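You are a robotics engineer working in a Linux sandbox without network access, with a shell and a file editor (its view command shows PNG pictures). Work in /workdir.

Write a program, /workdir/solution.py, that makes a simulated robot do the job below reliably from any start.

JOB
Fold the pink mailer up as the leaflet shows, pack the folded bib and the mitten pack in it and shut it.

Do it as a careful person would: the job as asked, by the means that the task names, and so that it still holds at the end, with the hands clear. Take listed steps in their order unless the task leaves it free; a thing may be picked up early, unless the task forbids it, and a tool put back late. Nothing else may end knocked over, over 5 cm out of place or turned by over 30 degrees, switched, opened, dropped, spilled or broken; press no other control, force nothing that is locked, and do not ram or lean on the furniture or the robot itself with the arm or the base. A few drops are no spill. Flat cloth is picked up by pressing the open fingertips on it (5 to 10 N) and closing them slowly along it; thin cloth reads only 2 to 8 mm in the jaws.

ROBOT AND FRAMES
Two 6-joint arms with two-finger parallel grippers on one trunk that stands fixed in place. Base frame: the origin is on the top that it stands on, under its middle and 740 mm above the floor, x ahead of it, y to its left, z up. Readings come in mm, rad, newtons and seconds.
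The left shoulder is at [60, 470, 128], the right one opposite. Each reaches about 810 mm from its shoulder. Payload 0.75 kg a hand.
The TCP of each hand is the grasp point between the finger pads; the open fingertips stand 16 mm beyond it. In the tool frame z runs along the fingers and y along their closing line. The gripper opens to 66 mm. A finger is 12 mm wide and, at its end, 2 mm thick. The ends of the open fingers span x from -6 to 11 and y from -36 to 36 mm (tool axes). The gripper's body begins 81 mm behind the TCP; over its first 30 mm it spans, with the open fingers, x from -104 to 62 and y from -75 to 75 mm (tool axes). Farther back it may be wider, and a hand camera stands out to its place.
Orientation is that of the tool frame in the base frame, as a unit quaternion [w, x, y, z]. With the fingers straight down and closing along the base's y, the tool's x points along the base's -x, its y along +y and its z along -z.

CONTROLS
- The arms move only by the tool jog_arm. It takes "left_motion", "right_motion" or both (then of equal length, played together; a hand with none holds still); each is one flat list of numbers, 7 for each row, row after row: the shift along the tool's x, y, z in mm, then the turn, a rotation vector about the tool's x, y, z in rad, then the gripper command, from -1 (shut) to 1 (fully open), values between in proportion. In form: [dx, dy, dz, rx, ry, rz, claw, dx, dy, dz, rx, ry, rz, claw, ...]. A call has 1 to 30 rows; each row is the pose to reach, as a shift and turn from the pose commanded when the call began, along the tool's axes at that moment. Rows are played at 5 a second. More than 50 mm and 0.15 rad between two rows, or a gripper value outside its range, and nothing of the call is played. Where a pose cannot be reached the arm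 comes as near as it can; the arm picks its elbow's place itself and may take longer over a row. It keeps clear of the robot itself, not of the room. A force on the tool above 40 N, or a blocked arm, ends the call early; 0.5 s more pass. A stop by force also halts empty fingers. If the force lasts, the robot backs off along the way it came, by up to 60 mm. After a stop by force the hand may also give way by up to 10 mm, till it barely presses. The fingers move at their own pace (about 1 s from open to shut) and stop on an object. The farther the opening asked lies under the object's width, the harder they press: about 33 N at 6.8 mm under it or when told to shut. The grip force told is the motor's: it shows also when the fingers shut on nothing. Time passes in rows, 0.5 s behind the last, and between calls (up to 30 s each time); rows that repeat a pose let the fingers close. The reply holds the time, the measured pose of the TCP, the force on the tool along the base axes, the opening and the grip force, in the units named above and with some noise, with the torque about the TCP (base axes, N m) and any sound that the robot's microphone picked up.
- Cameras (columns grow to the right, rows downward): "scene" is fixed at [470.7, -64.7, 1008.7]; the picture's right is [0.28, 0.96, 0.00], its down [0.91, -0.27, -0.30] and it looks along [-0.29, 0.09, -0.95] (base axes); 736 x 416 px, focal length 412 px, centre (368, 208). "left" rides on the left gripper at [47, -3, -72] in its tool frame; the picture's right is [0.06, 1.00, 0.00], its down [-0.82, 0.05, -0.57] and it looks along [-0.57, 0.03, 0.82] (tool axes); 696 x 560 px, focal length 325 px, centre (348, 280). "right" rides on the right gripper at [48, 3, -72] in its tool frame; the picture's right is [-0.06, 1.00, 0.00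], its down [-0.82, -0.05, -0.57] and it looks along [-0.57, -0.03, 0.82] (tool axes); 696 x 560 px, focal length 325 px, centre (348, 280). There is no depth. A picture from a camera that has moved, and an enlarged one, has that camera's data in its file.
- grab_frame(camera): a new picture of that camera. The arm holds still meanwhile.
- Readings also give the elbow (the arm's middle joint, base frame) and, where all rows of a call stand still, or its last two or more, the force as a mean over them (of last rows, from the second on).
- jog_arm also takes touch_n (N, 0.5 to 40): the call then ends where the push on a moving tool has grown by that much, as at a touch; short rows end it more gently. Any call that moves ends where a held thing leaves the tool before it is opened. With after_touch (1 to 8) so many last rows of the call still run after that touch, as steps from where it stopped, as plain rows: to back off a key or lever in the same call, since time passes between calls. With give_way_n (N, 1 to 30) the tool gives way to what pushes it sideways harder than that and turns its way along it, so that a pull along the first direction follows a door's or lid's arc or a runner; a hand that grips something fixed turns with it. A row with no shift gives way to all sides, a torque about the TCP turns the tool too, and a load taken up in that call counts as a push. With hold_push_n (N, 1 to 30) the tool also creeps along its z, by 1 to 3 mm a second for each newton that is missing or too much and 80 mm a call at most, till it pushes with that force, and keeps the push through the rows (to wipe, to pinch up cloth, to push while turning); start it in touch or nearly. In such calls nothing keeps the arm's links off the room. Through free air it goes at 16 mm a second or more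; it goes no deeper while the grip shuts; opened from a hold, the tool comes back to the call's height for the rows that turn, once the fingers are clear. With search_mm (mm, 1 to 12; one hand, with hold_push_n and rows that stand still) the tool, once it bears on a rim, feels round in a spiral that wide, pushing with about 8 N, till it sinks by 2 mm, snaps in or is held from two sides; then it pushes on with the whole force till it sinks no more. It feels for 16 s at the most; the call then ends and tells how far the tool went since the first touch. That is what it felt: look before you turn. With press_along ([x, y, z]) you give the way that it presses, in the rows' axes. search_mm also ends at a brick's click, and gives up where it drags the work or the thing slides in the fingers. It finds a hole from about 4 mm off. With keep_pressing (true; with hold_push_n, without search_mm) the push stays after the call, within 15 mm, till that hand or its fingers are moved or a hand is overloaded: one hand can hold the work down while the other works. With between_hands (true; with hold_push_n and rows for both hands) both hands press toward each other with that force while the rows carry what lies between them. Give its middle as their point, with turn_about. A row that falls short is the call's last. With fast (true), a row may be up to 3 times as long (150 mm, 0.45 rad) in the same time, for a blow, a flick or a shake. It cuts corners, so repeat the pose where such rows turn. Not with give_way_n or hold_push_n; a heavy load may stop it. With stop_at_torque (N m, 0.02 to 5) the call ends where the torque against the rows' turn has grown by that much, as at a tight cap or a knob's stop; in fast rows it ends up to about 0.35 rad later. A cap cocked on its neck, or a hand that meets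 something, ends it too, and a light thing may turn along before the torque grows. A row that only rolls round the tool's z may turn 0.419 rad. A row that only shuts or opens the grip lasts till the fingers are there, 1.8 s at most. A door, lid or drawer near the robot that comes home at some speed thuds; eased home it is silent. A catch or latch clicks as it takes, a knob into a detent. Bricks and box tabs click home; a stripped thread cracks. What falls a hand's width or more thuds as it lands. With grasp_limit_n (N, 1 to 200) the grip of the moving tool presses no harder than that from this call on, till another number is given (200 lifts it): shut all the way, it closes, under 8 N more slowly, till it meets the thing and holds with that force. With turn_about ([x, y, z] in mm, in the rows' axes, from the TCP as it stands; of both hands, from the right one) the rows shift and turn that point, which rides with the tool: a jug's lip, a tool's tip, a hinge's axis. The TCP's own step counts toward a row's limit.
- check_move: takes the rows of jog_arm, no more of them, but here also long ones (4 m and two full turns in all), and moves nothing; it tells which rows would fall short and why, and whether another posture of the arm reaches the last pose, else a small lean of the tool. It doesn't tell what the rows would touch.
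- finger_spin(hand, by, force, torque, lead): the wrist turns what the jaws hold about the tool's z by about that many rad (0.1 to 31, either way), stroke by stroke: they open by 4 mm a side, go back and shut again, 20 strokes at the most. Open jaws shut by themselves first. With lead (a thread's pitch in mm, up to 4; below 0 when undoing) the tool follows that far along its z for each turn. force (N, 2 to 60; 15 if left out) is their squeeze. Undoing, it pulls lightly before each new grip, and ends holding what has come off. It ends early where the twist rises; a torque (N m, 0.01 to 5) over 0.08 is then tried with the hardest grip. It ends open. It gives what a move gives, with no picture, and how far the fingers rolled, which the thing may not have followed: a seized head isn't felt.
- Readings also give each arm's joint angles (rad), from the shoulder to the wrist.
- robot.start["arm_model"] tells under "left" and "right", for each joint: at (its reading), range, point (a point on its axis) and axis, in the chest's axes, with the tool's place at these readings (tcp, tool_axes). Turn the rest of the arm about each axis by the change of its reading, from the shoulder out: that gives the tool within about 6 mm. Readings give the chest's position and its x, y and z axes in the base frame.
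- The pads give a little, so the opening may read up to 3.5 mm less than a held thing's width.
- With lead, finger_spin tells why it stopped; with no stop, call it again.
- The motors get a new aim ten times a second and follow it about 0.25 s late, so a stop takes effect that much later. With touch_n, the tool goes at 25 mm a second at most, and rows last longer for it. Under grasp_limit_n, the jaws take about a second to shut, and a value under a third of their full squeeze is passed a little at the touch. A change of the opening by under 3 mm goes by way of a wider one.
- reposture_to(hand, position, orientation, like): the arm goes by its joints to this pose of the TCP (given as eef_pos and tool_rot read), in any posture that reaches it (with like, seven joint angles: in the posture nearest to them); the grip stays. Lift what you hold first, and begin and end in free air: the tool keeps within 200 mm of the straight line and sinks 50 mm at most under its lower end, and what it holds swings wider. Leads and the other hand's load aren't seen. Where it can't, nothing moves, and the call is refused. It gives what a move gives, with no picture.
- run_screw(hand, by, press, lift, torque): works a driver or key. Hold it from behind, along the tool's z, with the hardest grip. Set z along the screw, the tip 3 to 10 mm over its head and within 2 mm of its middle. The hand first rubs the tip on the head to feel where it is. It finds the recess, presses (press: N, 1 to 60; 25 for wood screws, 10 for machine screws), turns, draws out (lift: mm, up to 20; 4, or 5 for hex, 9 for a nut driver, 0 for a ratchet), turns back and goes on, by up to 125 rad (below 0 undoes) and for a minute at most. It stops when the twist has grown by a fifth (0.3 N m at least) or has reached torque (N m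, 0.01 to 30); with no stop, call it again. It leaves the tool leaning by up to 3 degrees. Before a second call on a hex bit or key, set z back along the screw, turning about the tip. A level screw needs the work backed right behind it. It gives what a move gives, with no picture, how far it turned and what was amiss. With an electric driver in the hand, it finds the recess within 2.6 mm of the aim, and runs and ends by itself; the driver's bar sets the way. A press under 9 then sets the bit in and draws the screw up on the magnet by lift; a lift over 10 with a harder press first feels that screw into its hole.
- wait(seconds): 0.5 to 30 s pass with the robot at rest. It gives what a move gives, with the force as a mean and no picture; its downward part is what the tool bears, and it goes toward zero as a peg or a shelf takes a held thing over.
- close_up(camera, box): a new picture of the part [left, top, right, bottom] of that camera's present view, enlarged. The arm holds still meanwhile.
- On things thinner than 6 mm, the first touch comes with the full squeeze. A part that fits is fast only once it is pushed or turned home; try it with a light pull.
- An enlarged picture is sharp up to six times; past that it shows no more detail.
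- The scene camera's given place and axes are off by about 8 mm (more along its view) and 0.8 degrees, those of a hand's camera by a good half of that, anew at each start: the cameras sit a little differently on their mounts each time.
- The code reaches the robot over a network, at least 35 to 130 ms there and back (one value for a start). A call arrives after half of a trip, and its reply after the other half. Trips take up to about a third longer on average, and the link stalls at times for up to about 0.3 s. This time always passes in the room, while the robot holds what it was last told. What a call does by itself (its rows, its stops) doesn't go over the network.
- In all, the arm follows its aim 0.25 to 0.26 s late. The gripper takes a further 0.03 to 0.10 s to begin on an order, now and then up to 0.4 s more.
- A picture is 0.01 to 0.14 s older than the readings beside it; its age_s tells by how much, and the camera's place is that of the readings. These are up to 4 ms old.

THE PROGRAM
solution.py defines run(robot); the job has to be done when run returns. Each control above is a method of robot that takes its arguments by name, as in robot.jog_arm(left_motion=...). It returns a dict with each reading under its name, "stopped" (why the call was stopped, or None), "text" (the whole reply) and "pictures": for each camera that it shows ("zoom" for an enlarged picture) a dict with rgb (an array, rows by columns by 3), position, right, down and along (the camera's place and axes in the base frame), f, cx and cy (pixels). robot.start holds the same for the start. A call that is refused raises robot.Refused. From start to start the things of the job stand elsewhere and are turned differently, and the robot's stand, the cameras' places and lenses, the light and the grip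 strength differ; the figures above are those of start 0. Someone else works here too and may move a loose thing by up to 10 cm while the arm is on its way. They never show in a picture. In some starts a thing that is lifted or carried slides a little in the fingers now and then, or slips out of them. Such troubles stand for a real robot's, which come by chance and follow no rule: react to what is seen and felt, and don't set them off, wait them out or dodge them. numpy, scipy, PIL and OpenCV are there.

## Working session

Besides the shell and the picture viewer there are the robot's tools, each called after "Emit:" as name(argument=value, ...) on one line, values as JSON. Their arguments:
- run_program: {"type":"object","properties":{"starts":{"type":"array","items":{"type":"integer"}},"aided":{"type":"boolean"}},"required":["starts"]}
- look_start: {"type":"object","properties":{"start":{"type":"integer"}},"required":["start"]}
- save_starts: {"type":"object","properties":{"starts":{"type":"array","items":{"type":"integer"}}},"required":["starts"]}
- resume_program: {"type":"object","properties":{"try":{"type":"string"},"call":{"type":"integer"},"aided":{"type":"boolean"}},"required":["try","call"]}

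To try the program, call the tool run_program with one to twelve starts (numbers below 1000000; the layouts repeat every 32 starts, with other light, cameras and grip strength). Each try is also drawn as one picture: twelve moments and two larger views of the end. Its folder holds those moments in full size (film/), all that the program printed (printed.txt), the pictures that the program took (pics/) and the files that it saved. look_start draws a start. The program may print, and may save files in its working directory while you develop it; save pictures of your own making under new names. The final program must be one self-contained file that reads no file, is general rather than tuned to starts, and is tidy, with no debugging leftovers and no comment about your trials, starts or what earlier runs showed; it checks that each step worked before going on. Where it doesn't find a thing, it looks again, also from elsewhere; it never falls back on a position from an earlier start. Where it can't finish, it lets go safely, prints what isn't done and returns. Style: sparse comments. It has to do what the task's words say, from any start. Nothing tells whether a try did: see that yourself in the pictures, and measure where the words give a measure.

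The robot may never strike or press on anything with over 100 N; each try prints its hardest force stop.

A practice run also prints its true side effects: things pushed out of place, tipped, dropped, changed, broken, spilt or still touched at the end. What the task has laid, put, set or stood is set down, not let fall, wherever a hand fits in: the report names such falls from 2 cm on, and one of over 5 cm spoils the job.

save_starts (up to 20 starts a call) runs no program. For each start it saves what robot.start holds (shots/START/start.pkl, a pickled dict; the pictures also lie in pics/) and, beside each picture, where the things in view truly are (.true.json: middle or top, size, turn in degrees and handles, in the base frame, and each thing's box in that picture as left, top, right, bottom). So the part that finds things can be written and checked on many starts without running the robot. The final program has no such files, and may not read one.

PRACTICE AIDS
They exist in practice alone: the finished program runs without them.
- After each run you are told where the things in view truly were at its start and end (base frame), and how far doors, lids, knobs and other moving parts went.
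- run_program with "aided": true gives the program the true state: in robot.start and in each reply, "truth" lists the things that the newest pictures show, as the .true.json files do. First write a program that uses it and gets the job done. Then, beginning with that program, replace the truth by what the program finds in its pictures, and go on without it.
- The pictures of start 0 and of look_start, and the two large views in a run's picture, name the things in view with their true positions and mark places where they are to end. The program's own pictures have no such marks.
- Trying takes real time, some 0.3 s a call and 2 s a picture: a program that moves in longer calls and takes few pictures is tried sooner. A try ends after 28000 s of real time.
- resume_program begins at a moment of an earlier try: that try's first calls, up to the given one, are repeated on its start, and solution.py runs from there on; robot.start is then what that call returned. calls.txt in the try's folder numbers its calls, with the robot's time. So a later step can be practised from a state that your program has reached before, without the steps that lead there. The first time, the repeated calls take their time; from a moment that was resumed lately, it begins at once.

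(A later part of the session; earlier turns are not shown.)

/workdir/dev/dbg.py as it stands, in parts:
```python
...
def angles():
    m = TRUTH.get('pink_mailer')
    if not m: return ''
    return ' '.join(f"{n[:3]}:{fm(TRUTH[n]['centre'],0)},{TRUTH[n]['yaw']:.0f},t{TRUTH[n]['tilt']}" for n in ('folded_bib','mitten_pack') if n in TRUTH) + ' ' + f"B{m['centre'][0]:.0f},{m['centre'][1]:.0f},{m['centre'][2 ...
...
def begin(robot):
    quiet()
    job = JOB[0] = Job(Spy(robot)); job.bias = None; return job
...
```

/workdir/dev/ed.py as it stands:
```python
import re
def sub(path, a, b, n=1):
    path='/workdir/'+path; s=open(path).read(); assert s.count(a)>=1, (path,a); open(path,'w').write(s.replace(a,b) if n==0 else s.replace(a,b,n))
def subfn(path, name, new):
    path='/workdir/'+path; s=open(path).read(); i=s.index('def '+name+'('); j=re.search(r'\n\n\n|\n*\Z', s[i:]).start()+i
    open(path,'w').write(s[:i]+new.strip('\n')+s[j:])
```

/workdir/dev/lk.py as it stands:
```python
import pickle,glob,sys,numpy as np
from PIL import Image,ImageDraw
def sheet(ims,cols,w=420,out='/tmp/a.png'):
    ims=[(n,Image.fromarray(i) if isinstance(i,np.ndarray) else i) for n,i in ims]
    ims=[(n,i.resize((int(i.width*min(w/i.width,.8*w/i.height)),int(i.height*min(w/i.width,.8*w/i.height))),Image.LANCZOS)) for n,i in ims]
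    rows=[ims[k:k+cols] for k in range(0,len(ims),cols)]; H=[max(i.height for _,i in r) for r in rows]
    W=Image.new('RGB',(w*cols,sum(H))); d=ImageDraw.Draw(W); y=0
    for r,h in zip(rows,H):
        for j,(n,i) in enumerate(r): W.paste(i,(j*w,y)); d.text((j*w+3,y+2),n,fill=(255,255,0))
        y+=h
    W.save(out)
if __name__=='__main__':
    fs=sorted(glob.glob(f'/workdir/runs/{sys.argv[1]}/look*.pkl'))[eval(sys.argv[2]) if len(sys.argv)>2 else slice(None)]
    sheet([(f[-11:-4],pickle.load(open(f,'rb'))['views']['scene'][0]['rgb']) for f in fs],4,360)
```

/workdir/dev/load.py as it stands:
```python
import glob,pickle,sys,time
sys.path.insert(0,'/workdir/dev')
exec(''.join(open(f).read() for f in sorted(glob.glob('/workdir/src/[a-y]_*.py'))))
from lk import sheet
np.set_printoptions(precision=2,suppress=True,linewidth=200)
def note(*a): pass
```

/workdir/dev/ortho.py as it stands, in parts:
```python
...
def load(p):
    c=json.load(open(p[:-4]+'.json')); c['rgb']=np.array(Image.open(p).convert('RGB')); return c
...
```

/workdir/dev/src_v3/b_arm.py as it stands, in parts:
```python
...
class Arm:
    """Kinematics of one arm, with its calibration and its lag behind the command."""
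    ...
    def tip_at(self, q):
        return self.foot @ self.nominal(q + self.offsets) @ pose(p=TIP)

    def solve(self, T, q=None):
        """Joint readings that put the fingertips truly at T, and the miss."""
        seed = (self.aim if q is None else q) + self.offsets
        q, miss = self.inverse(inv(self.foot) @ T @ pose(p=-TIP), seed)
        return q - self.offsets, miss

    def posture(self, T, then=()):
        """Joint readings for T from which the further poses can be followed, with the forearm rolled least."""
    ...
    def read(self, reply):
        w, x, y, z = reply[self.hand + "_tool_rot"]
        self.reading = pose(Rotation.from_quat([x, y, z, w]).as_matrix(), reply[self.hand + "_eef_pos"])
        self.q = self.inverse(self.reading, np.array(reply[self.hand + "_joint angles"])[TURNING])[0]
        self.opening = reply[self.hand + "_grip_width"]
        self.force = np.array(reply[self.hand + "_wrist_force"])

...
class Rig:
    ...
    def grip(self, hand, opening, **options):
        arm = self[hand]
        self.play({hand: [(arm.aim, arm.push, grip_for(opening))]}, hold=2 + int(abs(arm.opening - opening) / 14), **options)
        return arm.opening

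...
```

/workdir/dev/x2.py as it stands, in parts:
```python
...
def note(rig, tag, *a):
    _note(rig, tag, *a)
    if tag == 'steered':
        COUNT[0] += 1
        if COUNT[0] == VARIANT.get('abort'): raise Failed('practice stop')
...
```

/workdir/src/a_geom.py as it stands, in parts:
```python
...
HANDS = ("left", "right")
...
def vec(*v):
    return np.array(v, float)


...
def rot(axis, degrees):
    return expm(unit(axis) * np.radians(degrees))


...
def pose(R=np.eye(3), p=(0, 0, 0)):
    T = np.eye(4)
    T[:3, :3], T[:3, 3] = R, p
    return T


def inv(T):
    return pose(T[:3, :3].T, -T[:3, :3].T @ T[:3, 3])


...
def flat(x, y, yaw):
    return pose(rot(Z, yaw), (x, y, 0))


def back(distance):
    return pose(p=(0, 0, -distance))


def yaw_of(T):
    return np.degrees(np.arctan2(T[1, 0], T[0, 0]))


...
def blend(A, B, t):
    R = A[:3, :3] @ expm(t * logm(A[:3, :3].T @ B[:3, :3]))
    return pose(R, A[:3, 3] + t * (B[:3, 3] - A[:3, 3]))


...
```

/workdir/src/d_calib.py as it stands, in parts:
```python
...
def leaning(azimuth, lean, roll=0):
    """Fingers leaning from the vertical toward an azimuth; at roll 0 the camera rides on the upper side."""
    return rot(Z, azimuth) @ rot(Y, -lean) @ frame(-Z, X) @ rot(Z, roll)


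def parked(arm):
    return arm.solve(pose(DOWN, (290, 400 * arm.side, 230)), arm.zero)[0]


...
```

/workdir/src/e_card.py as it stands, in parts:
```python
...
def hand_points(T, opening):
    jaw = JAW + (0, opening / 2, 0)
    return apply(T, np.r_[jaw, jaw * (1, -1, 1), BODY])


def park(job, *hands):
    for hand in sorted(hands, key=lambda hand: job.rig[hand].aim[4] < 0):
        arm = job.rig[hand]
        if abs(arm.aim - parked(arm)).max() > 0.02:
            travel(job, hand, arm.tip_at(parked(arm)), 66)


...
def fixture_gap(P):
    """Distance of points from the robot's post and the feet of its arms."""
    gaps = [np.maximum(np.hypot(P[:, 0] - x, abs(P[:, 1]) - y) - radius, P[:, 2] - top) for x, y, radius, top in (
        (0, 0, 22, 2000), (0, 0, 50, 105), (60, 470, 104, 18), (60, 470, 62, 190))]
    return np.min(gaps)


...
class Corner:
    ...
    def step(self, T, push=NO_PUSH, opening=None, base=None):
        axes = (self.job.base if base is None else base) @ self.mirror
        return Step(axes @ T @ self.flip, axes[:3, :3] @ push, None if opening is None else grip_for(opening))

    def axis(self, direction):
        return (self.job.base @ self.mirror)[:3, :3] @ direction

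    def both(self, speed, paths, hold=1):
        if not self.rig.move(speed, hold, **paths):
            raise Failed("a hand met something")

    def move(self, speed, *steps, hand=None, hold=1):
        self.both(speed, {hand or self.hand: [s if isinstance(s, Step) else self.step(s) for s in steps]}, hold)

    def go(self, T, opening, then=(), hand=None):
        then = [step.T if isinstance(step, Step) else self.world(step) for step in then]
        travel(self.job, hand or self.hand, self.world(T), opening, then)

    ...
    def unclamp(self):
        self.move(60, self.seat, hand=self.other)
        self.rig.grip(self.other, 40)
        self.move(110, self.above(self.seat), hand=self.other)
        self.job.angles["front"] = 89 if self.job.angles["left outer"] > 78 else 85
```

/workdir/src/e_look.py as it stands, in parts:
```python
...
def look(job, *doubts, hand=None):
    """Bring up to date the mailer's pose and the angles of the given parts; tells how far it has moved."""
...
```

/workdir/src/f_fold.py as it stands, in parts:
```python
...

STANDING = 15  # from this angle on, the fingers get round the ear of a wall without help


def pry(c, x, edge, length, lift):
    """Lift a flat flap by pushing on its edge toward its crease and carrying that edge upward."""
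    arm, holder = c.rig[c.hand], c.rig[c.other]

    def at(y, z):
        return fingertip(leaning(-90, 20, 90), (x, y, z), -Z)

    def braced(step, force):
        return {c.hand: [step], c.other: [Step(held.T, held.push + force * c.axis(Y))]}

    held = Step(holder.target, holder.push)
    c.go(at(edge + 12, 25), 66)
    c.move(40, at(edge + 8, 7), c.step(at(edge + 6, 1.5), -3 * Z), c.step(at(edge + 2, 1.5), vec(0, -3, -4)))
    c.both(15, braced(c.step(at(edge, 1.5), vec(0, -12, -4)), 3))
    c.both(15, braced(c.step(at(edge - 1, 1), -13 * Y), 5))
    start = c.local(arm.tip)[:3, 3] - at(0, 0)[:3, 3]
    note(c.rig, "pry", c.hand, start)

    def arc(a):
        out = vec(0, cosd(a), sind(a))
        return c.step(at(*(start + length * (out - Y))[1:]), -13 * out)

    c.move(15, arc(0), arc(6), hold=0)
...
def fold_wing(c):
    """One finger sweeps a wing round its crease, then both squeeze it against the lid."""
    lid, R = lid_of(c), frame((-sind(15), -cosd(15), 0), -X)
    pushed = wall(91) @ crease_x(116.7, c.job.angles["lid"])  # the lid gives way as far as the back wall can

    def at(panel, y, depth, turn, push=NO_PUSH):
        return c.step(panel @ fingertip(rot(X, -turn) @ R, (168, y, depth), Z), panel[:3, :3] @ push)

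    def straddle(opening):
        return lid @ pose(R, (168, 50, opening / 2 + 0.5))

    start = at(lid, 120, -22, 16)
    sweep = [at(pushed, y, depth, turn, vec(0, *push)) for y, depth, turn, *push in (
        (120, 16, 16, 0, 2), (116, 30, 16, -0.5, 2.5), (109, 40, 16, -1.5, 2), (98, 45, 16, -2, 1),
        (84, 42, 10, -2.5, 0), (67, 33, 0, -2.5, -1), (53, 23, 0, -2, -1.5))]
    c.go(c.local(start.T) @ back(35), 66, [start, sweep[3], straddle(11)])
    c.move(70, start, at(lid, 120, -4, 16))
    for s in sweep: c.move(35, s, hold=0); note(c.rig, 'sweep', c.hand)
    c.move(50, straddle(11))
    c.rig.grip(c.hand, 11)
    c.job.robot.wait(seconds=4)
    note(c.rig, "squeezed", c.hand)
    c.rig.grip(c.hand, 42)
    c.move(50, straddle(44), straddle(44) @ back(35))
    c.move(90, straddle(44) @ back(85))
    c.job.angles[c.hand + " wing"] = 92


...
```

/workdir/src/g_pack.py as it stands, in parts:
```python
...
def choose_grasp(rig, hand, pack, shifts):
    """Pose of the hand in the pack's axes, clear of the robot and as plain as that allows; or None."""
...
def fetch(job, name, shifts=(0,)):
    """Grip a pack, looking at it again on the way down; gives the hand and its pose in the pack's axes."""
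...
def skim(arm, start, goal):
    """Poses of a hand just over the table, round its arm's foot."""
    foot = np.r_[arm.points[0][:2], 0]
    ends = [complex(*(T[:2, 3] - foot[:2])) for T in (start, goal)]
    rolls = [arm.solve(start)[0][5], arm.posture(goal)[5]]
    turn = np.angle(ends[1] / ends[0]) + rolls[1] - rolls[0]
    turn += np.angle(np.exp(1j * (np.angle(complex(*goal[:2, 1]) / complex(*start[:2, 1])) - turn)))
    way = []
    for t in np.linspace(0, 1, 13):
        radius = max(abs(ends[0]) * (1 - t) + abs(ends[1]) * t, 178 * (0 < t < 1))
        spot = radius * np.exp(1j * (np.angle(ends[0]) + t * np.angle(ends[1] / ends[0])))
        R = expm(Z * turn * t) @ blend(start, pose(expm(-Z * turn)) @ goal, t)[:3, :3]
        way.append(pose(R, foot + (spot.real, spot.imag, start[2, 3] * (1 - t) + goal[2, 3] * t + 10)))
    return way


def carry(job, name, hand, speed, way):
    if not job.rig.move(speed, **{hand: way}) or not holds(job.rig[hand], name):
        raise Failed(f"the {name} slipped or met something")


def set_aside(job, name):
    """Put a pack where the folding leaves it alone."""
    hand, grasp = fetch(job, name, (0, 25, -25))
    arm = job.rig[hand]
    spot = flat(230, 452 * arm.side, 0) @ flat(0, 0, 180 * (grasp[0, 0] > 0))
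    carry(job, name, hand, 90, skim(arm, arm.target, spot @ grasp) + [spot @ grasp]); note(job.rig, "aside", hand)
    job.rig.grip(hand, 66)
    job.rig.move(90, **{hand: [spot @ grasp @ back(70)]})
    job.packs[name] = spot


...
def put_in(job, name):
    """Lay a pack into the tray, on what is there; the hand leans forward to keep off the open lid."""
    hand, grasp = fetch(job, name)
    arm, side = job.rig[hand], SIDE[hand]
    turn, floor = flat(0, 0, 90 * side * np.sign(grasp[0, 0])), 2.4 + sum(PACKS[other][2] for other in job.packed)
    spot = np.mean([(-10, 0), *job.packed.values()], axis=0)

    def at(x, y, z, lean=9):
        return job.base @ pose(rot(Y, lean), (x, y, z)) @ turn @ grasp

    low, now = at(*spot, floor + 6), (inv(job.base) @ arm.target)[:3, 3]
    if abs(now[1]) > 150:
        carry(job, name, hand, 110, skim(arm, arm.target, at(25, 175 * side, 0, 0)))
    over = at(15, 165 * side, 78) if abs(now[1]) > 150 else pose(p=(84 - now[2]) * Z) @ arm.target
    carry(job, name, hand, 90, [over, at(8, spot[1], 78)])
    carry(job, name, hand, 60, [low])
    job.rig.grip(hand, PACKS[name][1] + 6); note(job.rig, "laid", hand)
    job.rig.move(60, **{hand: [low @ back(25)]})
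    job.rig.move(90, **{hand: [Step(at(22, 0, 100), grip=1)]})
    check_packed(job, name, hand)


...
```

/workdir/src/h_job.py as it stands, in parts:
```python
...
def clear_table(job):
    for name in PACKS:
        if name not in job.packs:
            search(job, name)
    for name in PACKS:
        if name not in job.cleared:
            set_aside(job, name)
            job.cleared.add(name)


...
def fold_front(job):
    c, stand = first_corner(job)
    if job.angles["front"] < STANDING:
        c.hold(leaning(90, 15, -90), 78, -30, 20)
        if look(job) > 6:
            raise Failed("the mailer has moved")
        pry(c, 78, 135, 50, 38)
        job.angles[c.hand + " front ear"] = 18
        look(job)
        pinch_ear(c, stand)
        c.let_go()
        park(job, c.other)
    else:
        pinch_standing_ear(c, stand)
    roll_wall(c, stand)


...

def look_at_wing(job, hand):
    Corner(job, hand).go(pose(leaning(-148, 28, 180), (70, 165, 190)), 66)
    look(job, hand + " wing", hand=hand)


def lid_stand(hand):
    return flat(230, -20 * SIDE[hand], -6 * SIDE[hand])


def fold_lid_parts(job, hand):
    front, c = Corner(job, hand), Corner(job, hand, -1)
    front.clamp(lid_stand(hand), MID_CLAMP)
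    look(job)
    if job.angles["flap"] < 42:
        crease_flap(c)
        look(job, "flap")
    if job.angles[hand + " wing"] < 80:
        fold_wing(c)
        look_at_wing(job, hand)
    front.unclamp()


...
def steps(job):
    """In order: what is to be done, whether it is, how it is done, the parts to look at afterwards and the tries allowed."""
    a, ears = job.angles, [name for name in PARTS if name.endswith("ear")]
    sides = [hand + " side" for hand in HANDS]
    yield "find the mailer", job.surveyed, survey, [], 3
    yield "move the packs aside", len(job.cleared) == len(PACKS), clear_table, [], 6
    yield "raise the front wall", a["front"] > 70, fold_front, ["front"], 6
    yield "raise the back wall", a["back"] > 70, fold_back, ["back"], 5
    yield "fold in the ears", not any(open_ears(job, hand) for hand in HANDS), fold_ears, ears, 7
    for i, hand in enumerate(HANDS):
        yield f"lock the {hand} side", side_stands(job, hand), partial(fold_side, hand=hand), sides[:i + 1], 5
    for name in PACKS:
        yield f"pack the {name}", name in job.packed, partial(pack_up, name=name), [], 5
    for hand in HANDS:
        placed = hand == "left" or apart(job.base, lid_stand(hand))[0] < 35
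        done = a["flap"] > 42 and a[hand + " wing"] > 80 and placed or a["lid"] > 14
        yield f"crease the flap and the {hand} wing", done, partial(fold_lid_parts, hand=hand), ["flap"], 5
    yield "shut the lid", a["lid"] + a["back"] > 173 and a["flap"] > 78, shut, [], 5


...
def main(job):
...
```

View /tmp/a.png

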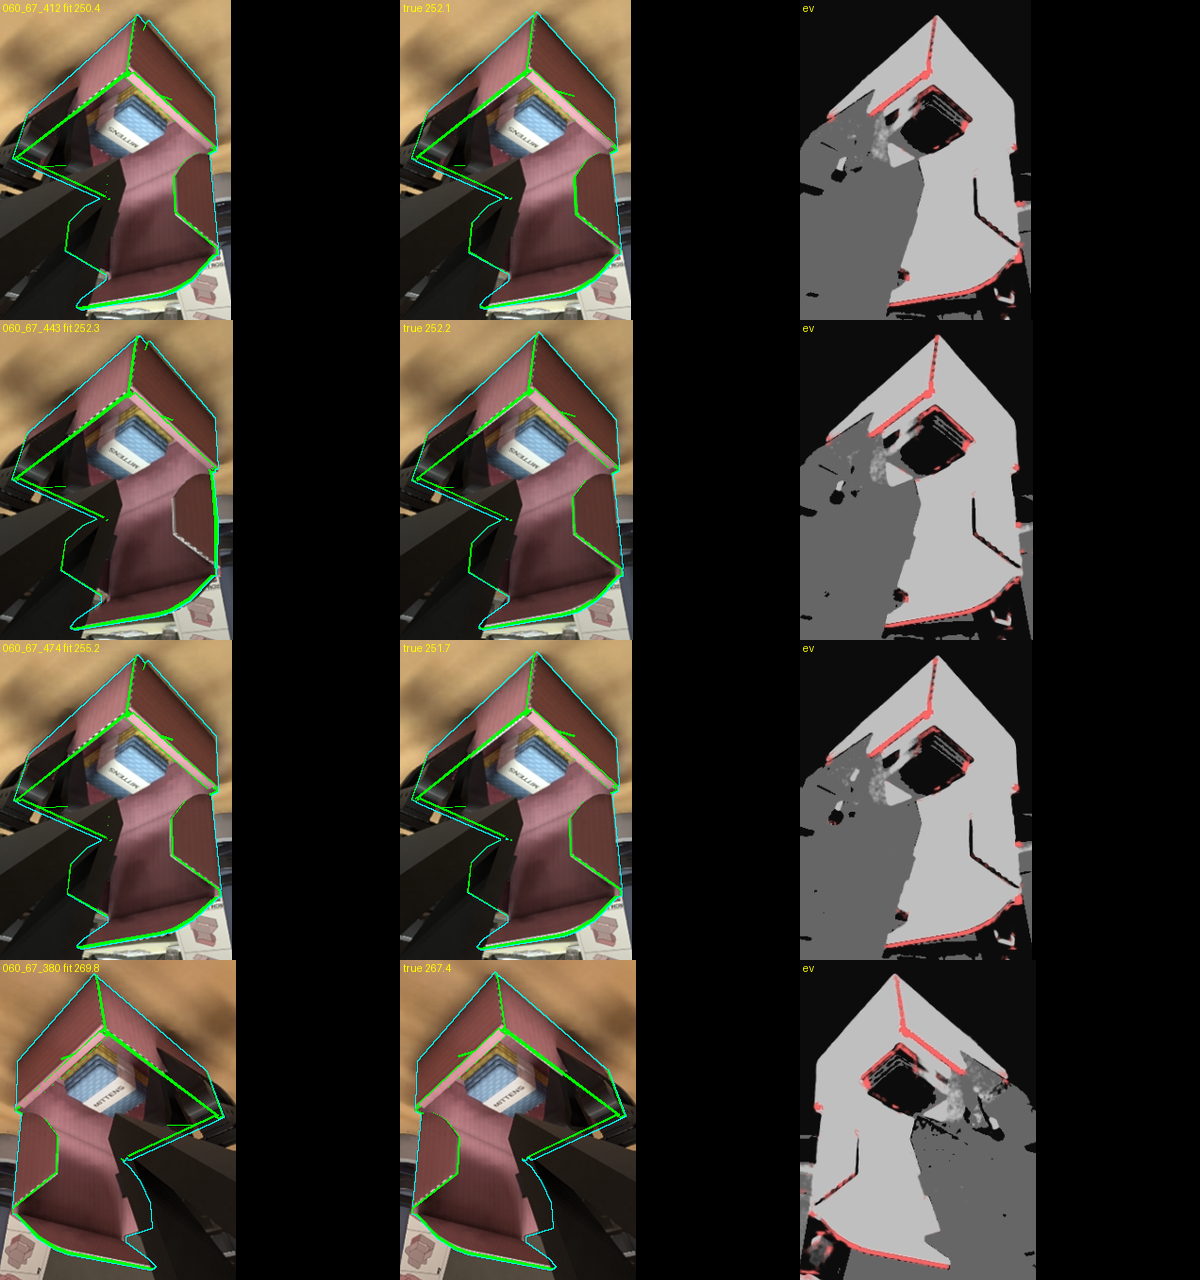

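```bash
cd /workdir; grep calibrated runs/05[4-8]*/log.txt | awk '{split($3,a,","); if (a[3]>5) print $1,$3}'; cat > dev/s1.py <<'P'
exec(open('/workdir/dev/load.py').read())
d=pickle.load(open('/workdir/runs/060_start88/state083.pkl','rb'))
arms={}
for h,v in d['arms'].items():
    a=Arm.__new__(Arm); vars(a).update(v); arms[h]=a
class R:
    def __getitem__(s,h): return arms[h]
    def allows(s,h,f,*t):
        try: arms[h].posture(f,t); return True
        except Failed: return False
rig=R(); arm=arms['right']; print(np.degrees(arm.limits).T)
pack=flat(-74.8,-293,11.5); g=choose_grasp(rig,'right',pack,(0,25,-25)); print(g)
q=arm.posture(pack@g@back(80),[pack@g]); arm.aim=arm.solve(pack@g,q)[0]; print(np.degrees(arm.aim))
spot=flat(230,-452,0)@flat(0,0,180*(g[0,0]>0)); print(np.degrees(arm.posture(spot@g)))
q=arm.aim
for T in skim(arm,arm.target,spot@g):
    q,m=arm.solve(T,q); print(T[:3,3],np.degrees(q),round(m,1))
P
python3 dev/s1.py
```

```text
runs/056_start1/log.txt:#40 7.0,8.0,6.4
runs/056_start9/log.txt:#40 8.0,8.0,8.3
runs/057_start12/log.txt:#40 8.0,8.0,10.6
runs/057_start16/log.txt:#40 8.0,8.0,8.0
runs/058_start63/log.txt:#41 8.0,8.0,14.1
[[-175. -104.    2. -175. -105. -175.]
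 [ 175.   70.  178.  175.  126.  175.]]
[[ 1.  -0.   0.   0. ]
 [-0.  -1.   0.   0. ]
 [ 0.   0.  -1.   6.5]
 [ 0.   0.   0.   1. ]]
[128.44  -9.34 144.38  -0.64  43.85 -60.46]
[  7.12 -19.88 153.84  -0.05  44.67   9.31]
[ -74.8 -293.    16.5] [128.45 -11.06 143.53  -0.62  46.42 -60.48] 0.0
[ -39.7  -275.94   16.5 ] [118.4  -11.85 144.27  -0.62  46.42 -54.57] 0.0
[  -2.86 -265.58   16.5 ] [108.34 -12.66 145.02  -0.61  46.44 -48.67] 0.0
[  34.49 -262.     16.5 ] [ 98.28 -13.49 145.78  -0.59  46.47 -42.79] 0.0
[  71.14 -265.05   16.5 ] [ 88.22 -14.35 146.54  -0.55  46.52 -36.92] 0.0
[ 105.94 -274.37   16.5 ] [ 78.13 -15.22 147.31  -0.51  46.59 -31.08] 0.0
[ 137.85 -289.41   16.5 ] [ 68.04 -16.11 148.09  -0.46  46.68 -25.25] 0.0
[ 165.96 -309.46   16.5 ] [ 57.93 -17.03 148.88  -0.4   46.78 -19.44] 0.0
[ 189.53 -333.65   16.5 ] [ 47.8  -17.96 149.67  -0.33  46.91 -13.65] 0.0
[ 208.   -361.04   16.5 ] [ 37.66 -18.92 150.46  -0.27  47.06  -7.88] 0.0
[ 220.98 -390.59   16.5 ] [ 27.5  -19.89 151.25  -0.2   47.24  -2.13] 0.0
[ 230.86 -420.52   16.5 ] [ 17.31 -20.3  151.58  -0.13  47.32   3.59] 0.0
[ 230.  -452.    16.5] [  7.1  -21.89 152.84  -0.06  47.68   9.31] 0.0
```

```bash
cd /workdir; python3 - <<'P'
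import sys; sys.path.insert(0,'dev')
from ed import *
sub('src/g_pack.py','turn = np.angle(ends[1] / ends[0]) + rolls[1] - rolls[0]','turn = np.angle(ends[1] / ends[0]) + rolls[0] - rolls[1]')
P
cat > dev/s2.py <<'P'
exec(open('/workdir/dev/load.py').read())
import collections
d=pickle.load(open('/workdir/runs/060_start88/state083.pkl','rb'))
arms={}
for h,v in d['arms'].items():
    a=Arm.__new__(Arm); vars(a).update(v); arms[h]=a
class R:
    def __getitem__(s,h): return arms[h]
    def allows(s,h,f,*t):
        if rng.random()<0.3: return False
        try: arms[h].posture(f,t); return True
        except Failed: return False
rig=R(); rng=np.random.default_rng(int(sys.argv[1])); C=collections.Counter()
def follow(arm,q,way):
    T0=arm.tip_at(q); gap=99
    for T in way:
        for t in np.linspace(0,1,5)[1:]:
            q,m=arm.solve(blend(T0,T,t),q); gap=min(gap,fixture_gap(hand_points(arm.tip_at(q),50)))
            if m>3: return None,gap
        T0=T
    return q,gap
for i in range(150):
    hand=HANDS[i%2]; arm=arms[hand]; side=arm.side; arm.aim=parked(arm)
    pack=flat(rng.uniform(-90,320),side*rng.uniform(150,520),rng.uniform(0,180))
    if np.hypot(pack[0,3]-60,abs(pack[1,3])-470)<135 or pack[0,3]<60 and abs(pack[1,3])>430: continue
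    aside=i%4<2
    g=choose_grasp(rig,hand,pack,(0,25,-25) if aside else (0,))
    if g is None: C['nograsp']+=1; print('no grasp',hand,pack[:2,3],round(yaw_of(pack))); continue
    q=arm.posture(pack@g@back(80),[pack@g]); arm.aim=q=arm.solve(pack@g,q)[0]
    try:
        if aside:
            spot=flat(230,452*side,0)@flat(0,0,180*(g[0,0]>0)); way=skim(arm,arm.target,spot@g)+[spot@g]
        else:
            base=flat(215,0,6); turn=flat(0,0,90*side*np.sign(g[0,0]))
            at=lambda x,y,z,lean=9: base@pose(rot(Y,lean),(x,y,z))@turn@g
            now=(inv(base)@arm.target)[:3,3]
            way=(skim(arm,arm.target,at(25,175*side,0,0))+[at(15,165*side,78)] if abs(now[1])>150 else [pose(p=(84-now[2])*Z)@arm.target])+[at(8,0,78),at(-10,0,8)]
        r,gap=follow(arm,q,way)
    except Failed as e: r,gap=None,-1
    C[r is not None]+=1
    if r is None or gap<2: print('FAIL' if r is None else 'gap',round(gap),aside,hand,pack[:2,3],round(yaw_of(pack)),np.degrees(q).round(),g[:3,2],g[0,3])
print(C)
P
nproc; (python3 dev/s2.py 0 > /tmp/s0.txt & python3 dev/s2.py 1 > /tmp/s1.txt; wait); cat /tmp/s0.txt /tmp/s1.txt
```

```text
2
FAIL 55 True left [171.15 249.82] 7 [  64.   -5.  140.   -1.   48. -111.] [ 0.  0. -1.] 0.0
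no grasp right [ -76.23 -419.97] 32
FAIL 87 False left [312.55 462.2 ] 76 [  1.  -4. 138.  -1.  48.  76.] [ 0.  0. -1.] 0.0
FAIL 6 False left [141.41 329.26] 162 [  60.  -22.  155.   -1.   49. -140.] [ 0.  0. -1.] 0.0
FAIL 49 False left [233.59 356.03] 40 [ 33. -12. 147.  -1.  48.  71.] [ 0.  0. -1.] 0.0
FAIL 64 False left [-73.35 221.79] 170 [117.   0. 133.  -1.  49. 106.] [ 0.  0. -1.] 0.0
no grasp right [ -44.97 -381.23] 75
gap 0 False right [ -31.37 -155.08] 78 [107.   8. 122.  -1.  48.  31.] [ 0.  0. -1.] 0.0
FAIL 16 False right [  63.59 -325.09] 39 [ 70.  -7. 147.  14.  61.  25.] [-0.42  0.   -0.91] 0.0
FAIL 35 True left [  1.34 254.28] 167 [105. -10. 144.  -1.  48. -90.] [ 0.  0. -1.] 0.0
Counter({True: 96, False: 7, 'nograsp': 2})
no grasp left [-42.5  380.69] 140
FAIL 22 False left [126.72 319.95] 11 [ 65. -21. 155.  -1.  49.  74.] [ 0.  0. -1.] 0.0
FAIL 99 False left [238.97 220.79] 15 [ 54.   5. 127.  -1.  51.  66.] [ 0.  0. -1.] 0.0
FAIL 5 True left [205.16 459.16] 51 [  -2.  -23.  156.   -2.   49. -133.] [ 0.  0. -1.] 25.0
FAIL 70 False left [286.25 405.16] 90 [ 16.  -7. 142.  -1.  48. 104.] [ 0.  0. -1.] 0.0
FAIL 61 False left [216.77 313.83] 38 [ 44. -10. 144.  -1.  48.  80.] [ 0.  0. -1.] 0.0
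FAIL 72 False left [ 93.19 287.59] 86 [ 84.   3. 134.  -6.  70.  -9.] [ 0.42 -0.   -0.91] 0.0
FAIL 29 True left [263.12 420.97] 108 [ 13. -12. 147.  -1.  48. 120.] [ 0.  0. -1.] 0.0
gap -1 True left [-80.73 193.7 ] 65 [116.  14. 114.  -1.  69.  -1.] [ 0.26 -0.   -0.97] 0.0
FAIL 99 False right [ 190.93 -207.85] 69 [ 66.  19. 111.  -2.  74.  -0.] [-0.42  0.   -0.91] 0.0
FAIL 85 False left [149.84 174.16] 9 [ 63.   8. 124.  16.  56.  59.] [-0.26  0.   -0.97] 0.0
FAIL 46 True left [-70.92 175.31] 14 [113.   6. 124.  -1.  51. 126.] [ 0.  0. -1.] 0.0
FAIL 64 True left [  0.6  211.64] 165 [103.  -2. 136.  -1.  49. -94.] [ 0.  0. -1.] 0.0
FAIL 45 False left [-89.16 210.05] 130 [119.   3. 128.  -1.  50.  67.] [ 0.  0. -1.] 0.0
FAIL 35 True left [ 81.89 248.02] 4 [ 85. -10. 144.  -1.  48. -94.] [ 0.  0. -1.] 0.0
FAIL 49 False left [  2.63 184.91] 163 [101.   2. 130.  -1.  50.  82.] [ 0.  0. -1.] 0.0
FAIL 63 True left [170.62 281.78] 39 [ 73.  -7. 143. -19.  53. 121.] [ 0.26  0.   -0.97] 0.0
Counter({True: 91, False: 15, 'nograsp': 1})
```

```bash
cd /workdir; python3 - <<'P'
import sys; sys.path.insert(0,'dev')
from ed import *
subfn('src/g_pack.py','skim','''
def skim(arm, goal):
    """Poses of a hand just over the table, round its arm's foot."""
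    foot, start, turns = np.r_[arm.points[0][:2], 0], arm.target, arm.posture(goal) - arm.aim
    first, last = (complex(*(T[:2, 3] - foot[:2])) for T in (start, goal))
    way = []
    for t in np.linspace(0, 1, 13):
        radius = max(abs(first) * (1 - t) + abs(last) * t, 178 * (0 < t < 1))
        spot = radius * np.exp(1j * (np.angle(first) + t * np.angle(last / first)))
        way.append(pose(arm.tip_at(arm.aim + t * turns)[:3, :3],
                        foot + (spot.real, spot.imag, start[2, 3] * (1 - t) + goal[2, 3] * t + 10)))
    return way
''')
sub('src/g_pack.py','''    carry(job, name, hand, 90, skim(arm, arm.target, spot @ grasp) + [spot @ grasp]); note(job.rig, "aside", hand)
''','''    carry(job, name, hand, 90, skim(arm, spot @ grasp))
    carry(job, name, hand, 30, [pose(p=4 * Z) @ spot @ grasp]); note(job.rig, "aside", hand)
''')
sub('src/g_pack.py','skim(arm, arm.target, at(','skim(arm, at(')
sub('dev/s2.py','skim(arm,arm.target,','skim(arm,',0)
P
(python3 dev/s2.py 0 > /tmp/s0.txt & python3 dev/s2.py 1 > /tmp/s1.txt; wait); cat /tmp/s0.txt /tmp/s1.txt
```

```text
no grasp right [ -76.23 -419.97] 32
no grasp right [ -44.97 -381.23] 75
gap 0 False right [ -31.37 -155.08] 78 [107.   8. 122.  -1.  48.  31.] [ 0.  0. -1.] 0.0
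FAIL 16 False right [  63.59 -325.09] 39 [ 70.  -7. 147.  14.  61.  25.] [-0.42  0.   -0.91] 0.0
Counter({True: 102, 'nograsp': 2, False: 1})
no grasp left [-42.5  380.69] 140
FAIL 72 False left [ 93.19 287.59] 86 [ 84.   3. 134.  -6.  70.  -9.] [ 0.42 -0.   -0.91] 0.0
gap -1 True left [-80.73 193.7 ] 65 [116.  14. 114.  -1.  69.  -1.] [ 0.26 -0.   -0.97] 0.0
FAIL 99 False right [ 190.93 -207.85] 69 [ 66.  19. 111.  -2.  74.  -0.] [-0.42  0.   -0.91] 0.0
Counter({True: 104, False: 2, 'nograsp': 1})
```

```bash
cd /workdir; python3 - <<'P'
import sys; sys.path.insert(0,'dev')
from ed import *
sub('src/f_fold.py','def pry(c, x, edge, length, lift):','def pry(c, x, edge, length, lift, force):')
sub('src/f_fold.py','''vec(0, -12, -4)), 3))
    c.both(15, braced(c.step(at(edge - 1, 1), -13 * Y), 5))''','''vec(0, -12, -4)), 5))
    c.both(15, braced(c.step(at(edge - 1, 1), -force * Y), force - 7))''')
sub('src/f_fold.py','-13 * out)','-force * out)')
sub('src/f_fold.py','def braced(step, force):','def braced(step, against):')
sub('src/f_fold.py','held.push + force * c.axis(Y)','held.push + against * c.axis(Y)')
sub('src/h_job.py','pry(c, 78, 135, 50, 38)','pry(c, 78, 135, 50, 38, min(14 + 2 * job.tries["raise the front wall"], 20))')
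sub('src/f_fold.py',"    for s in sweep: c.move(35, s, hold=0); note(c.rig, 'sweep', c.hand)\n","    c.move(35, *sweep); note(c.rig, 'sweep', c.hand)\n")
sub('src/h_job.py','pose(leaning(-148, 28, 180), (70, 165, 190))','pose(leaning(-170, 28, 180), (62, 108, 190))')
sub('src/h_job.py','''    if job.angles[hand + " wing"] < 80:
        fold_wing(c)
        look_at_wing(job, hand)
    front.unclamp()
''','''    if job.angles[hand + " wing"] < WING_IN:
        fold_wing(c)
    front.unclamp()
    park(job, c.other)
    front.go(pose(leaning(-170, 28, 180), (62, 108, 190)), 66)
    look(job, hand + " wing", hand=hand)
''')
import re
s=open('src/h_job.py').read(); i=s.index('def look_at_wing'); j=s.index('def lid_stand'); s=s[:i]+s[j:]
s=s.replace('a[hand + " wing"] > 80','a[hand + " wing"] >= WING_IN'); open('src/h_job.py','w').write(s)
sub('src/f_fold.py','without help\n','without help\nWING_IN = 68  # from this angle on, the lid hides a wing from the front\n')
sub('src/g_pack.py','''def set_aside(job, name):
    """Put a pack where the folding leaves it alone."""
    hand, grasp = fetch(job, name, (0, 25, -25))
''','''def set_aside(job, name, hand, grasp):
    """Put a held pack where the folding leaves it alone, and where it is easy to grip."""
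''')
sub('src/g_pack.py','''    hand, grasp = fetch(job, name)
    arm, side''','''    hand, grasp = fetch(job, name)
    if abs(grasp[0, 2]) > 0.3:
        set_aside(job, name, hand, grasp)
        hand, grasp = fetch(job, name)
    arm, side''')
sub('src/h_job.py','set_aside(job, name)','set_aside(job, name, *fetch(job, name, (0, 25, -25)))')
P
cat > dev/x4.py <<'P'
_se = solve_errors
def solve_errors(rig, views, corners, blank):
    pickle.dump(dict(arms={h: dict(vars(a)) for h, a in rig.arms.items()}, views=views, corners=corners, blank=blank), open('calib.pkl', 'wb'))
    return _se(rig, views, corners, blank)
class Enough(BaseException): pass
def roll_wall(c, stand): raise Enough
def run(robot):
    try: main(begin(robot))
    except Enough: pass
P
dev/mk.sh dev/x4.py
```

```text
(no output)
```

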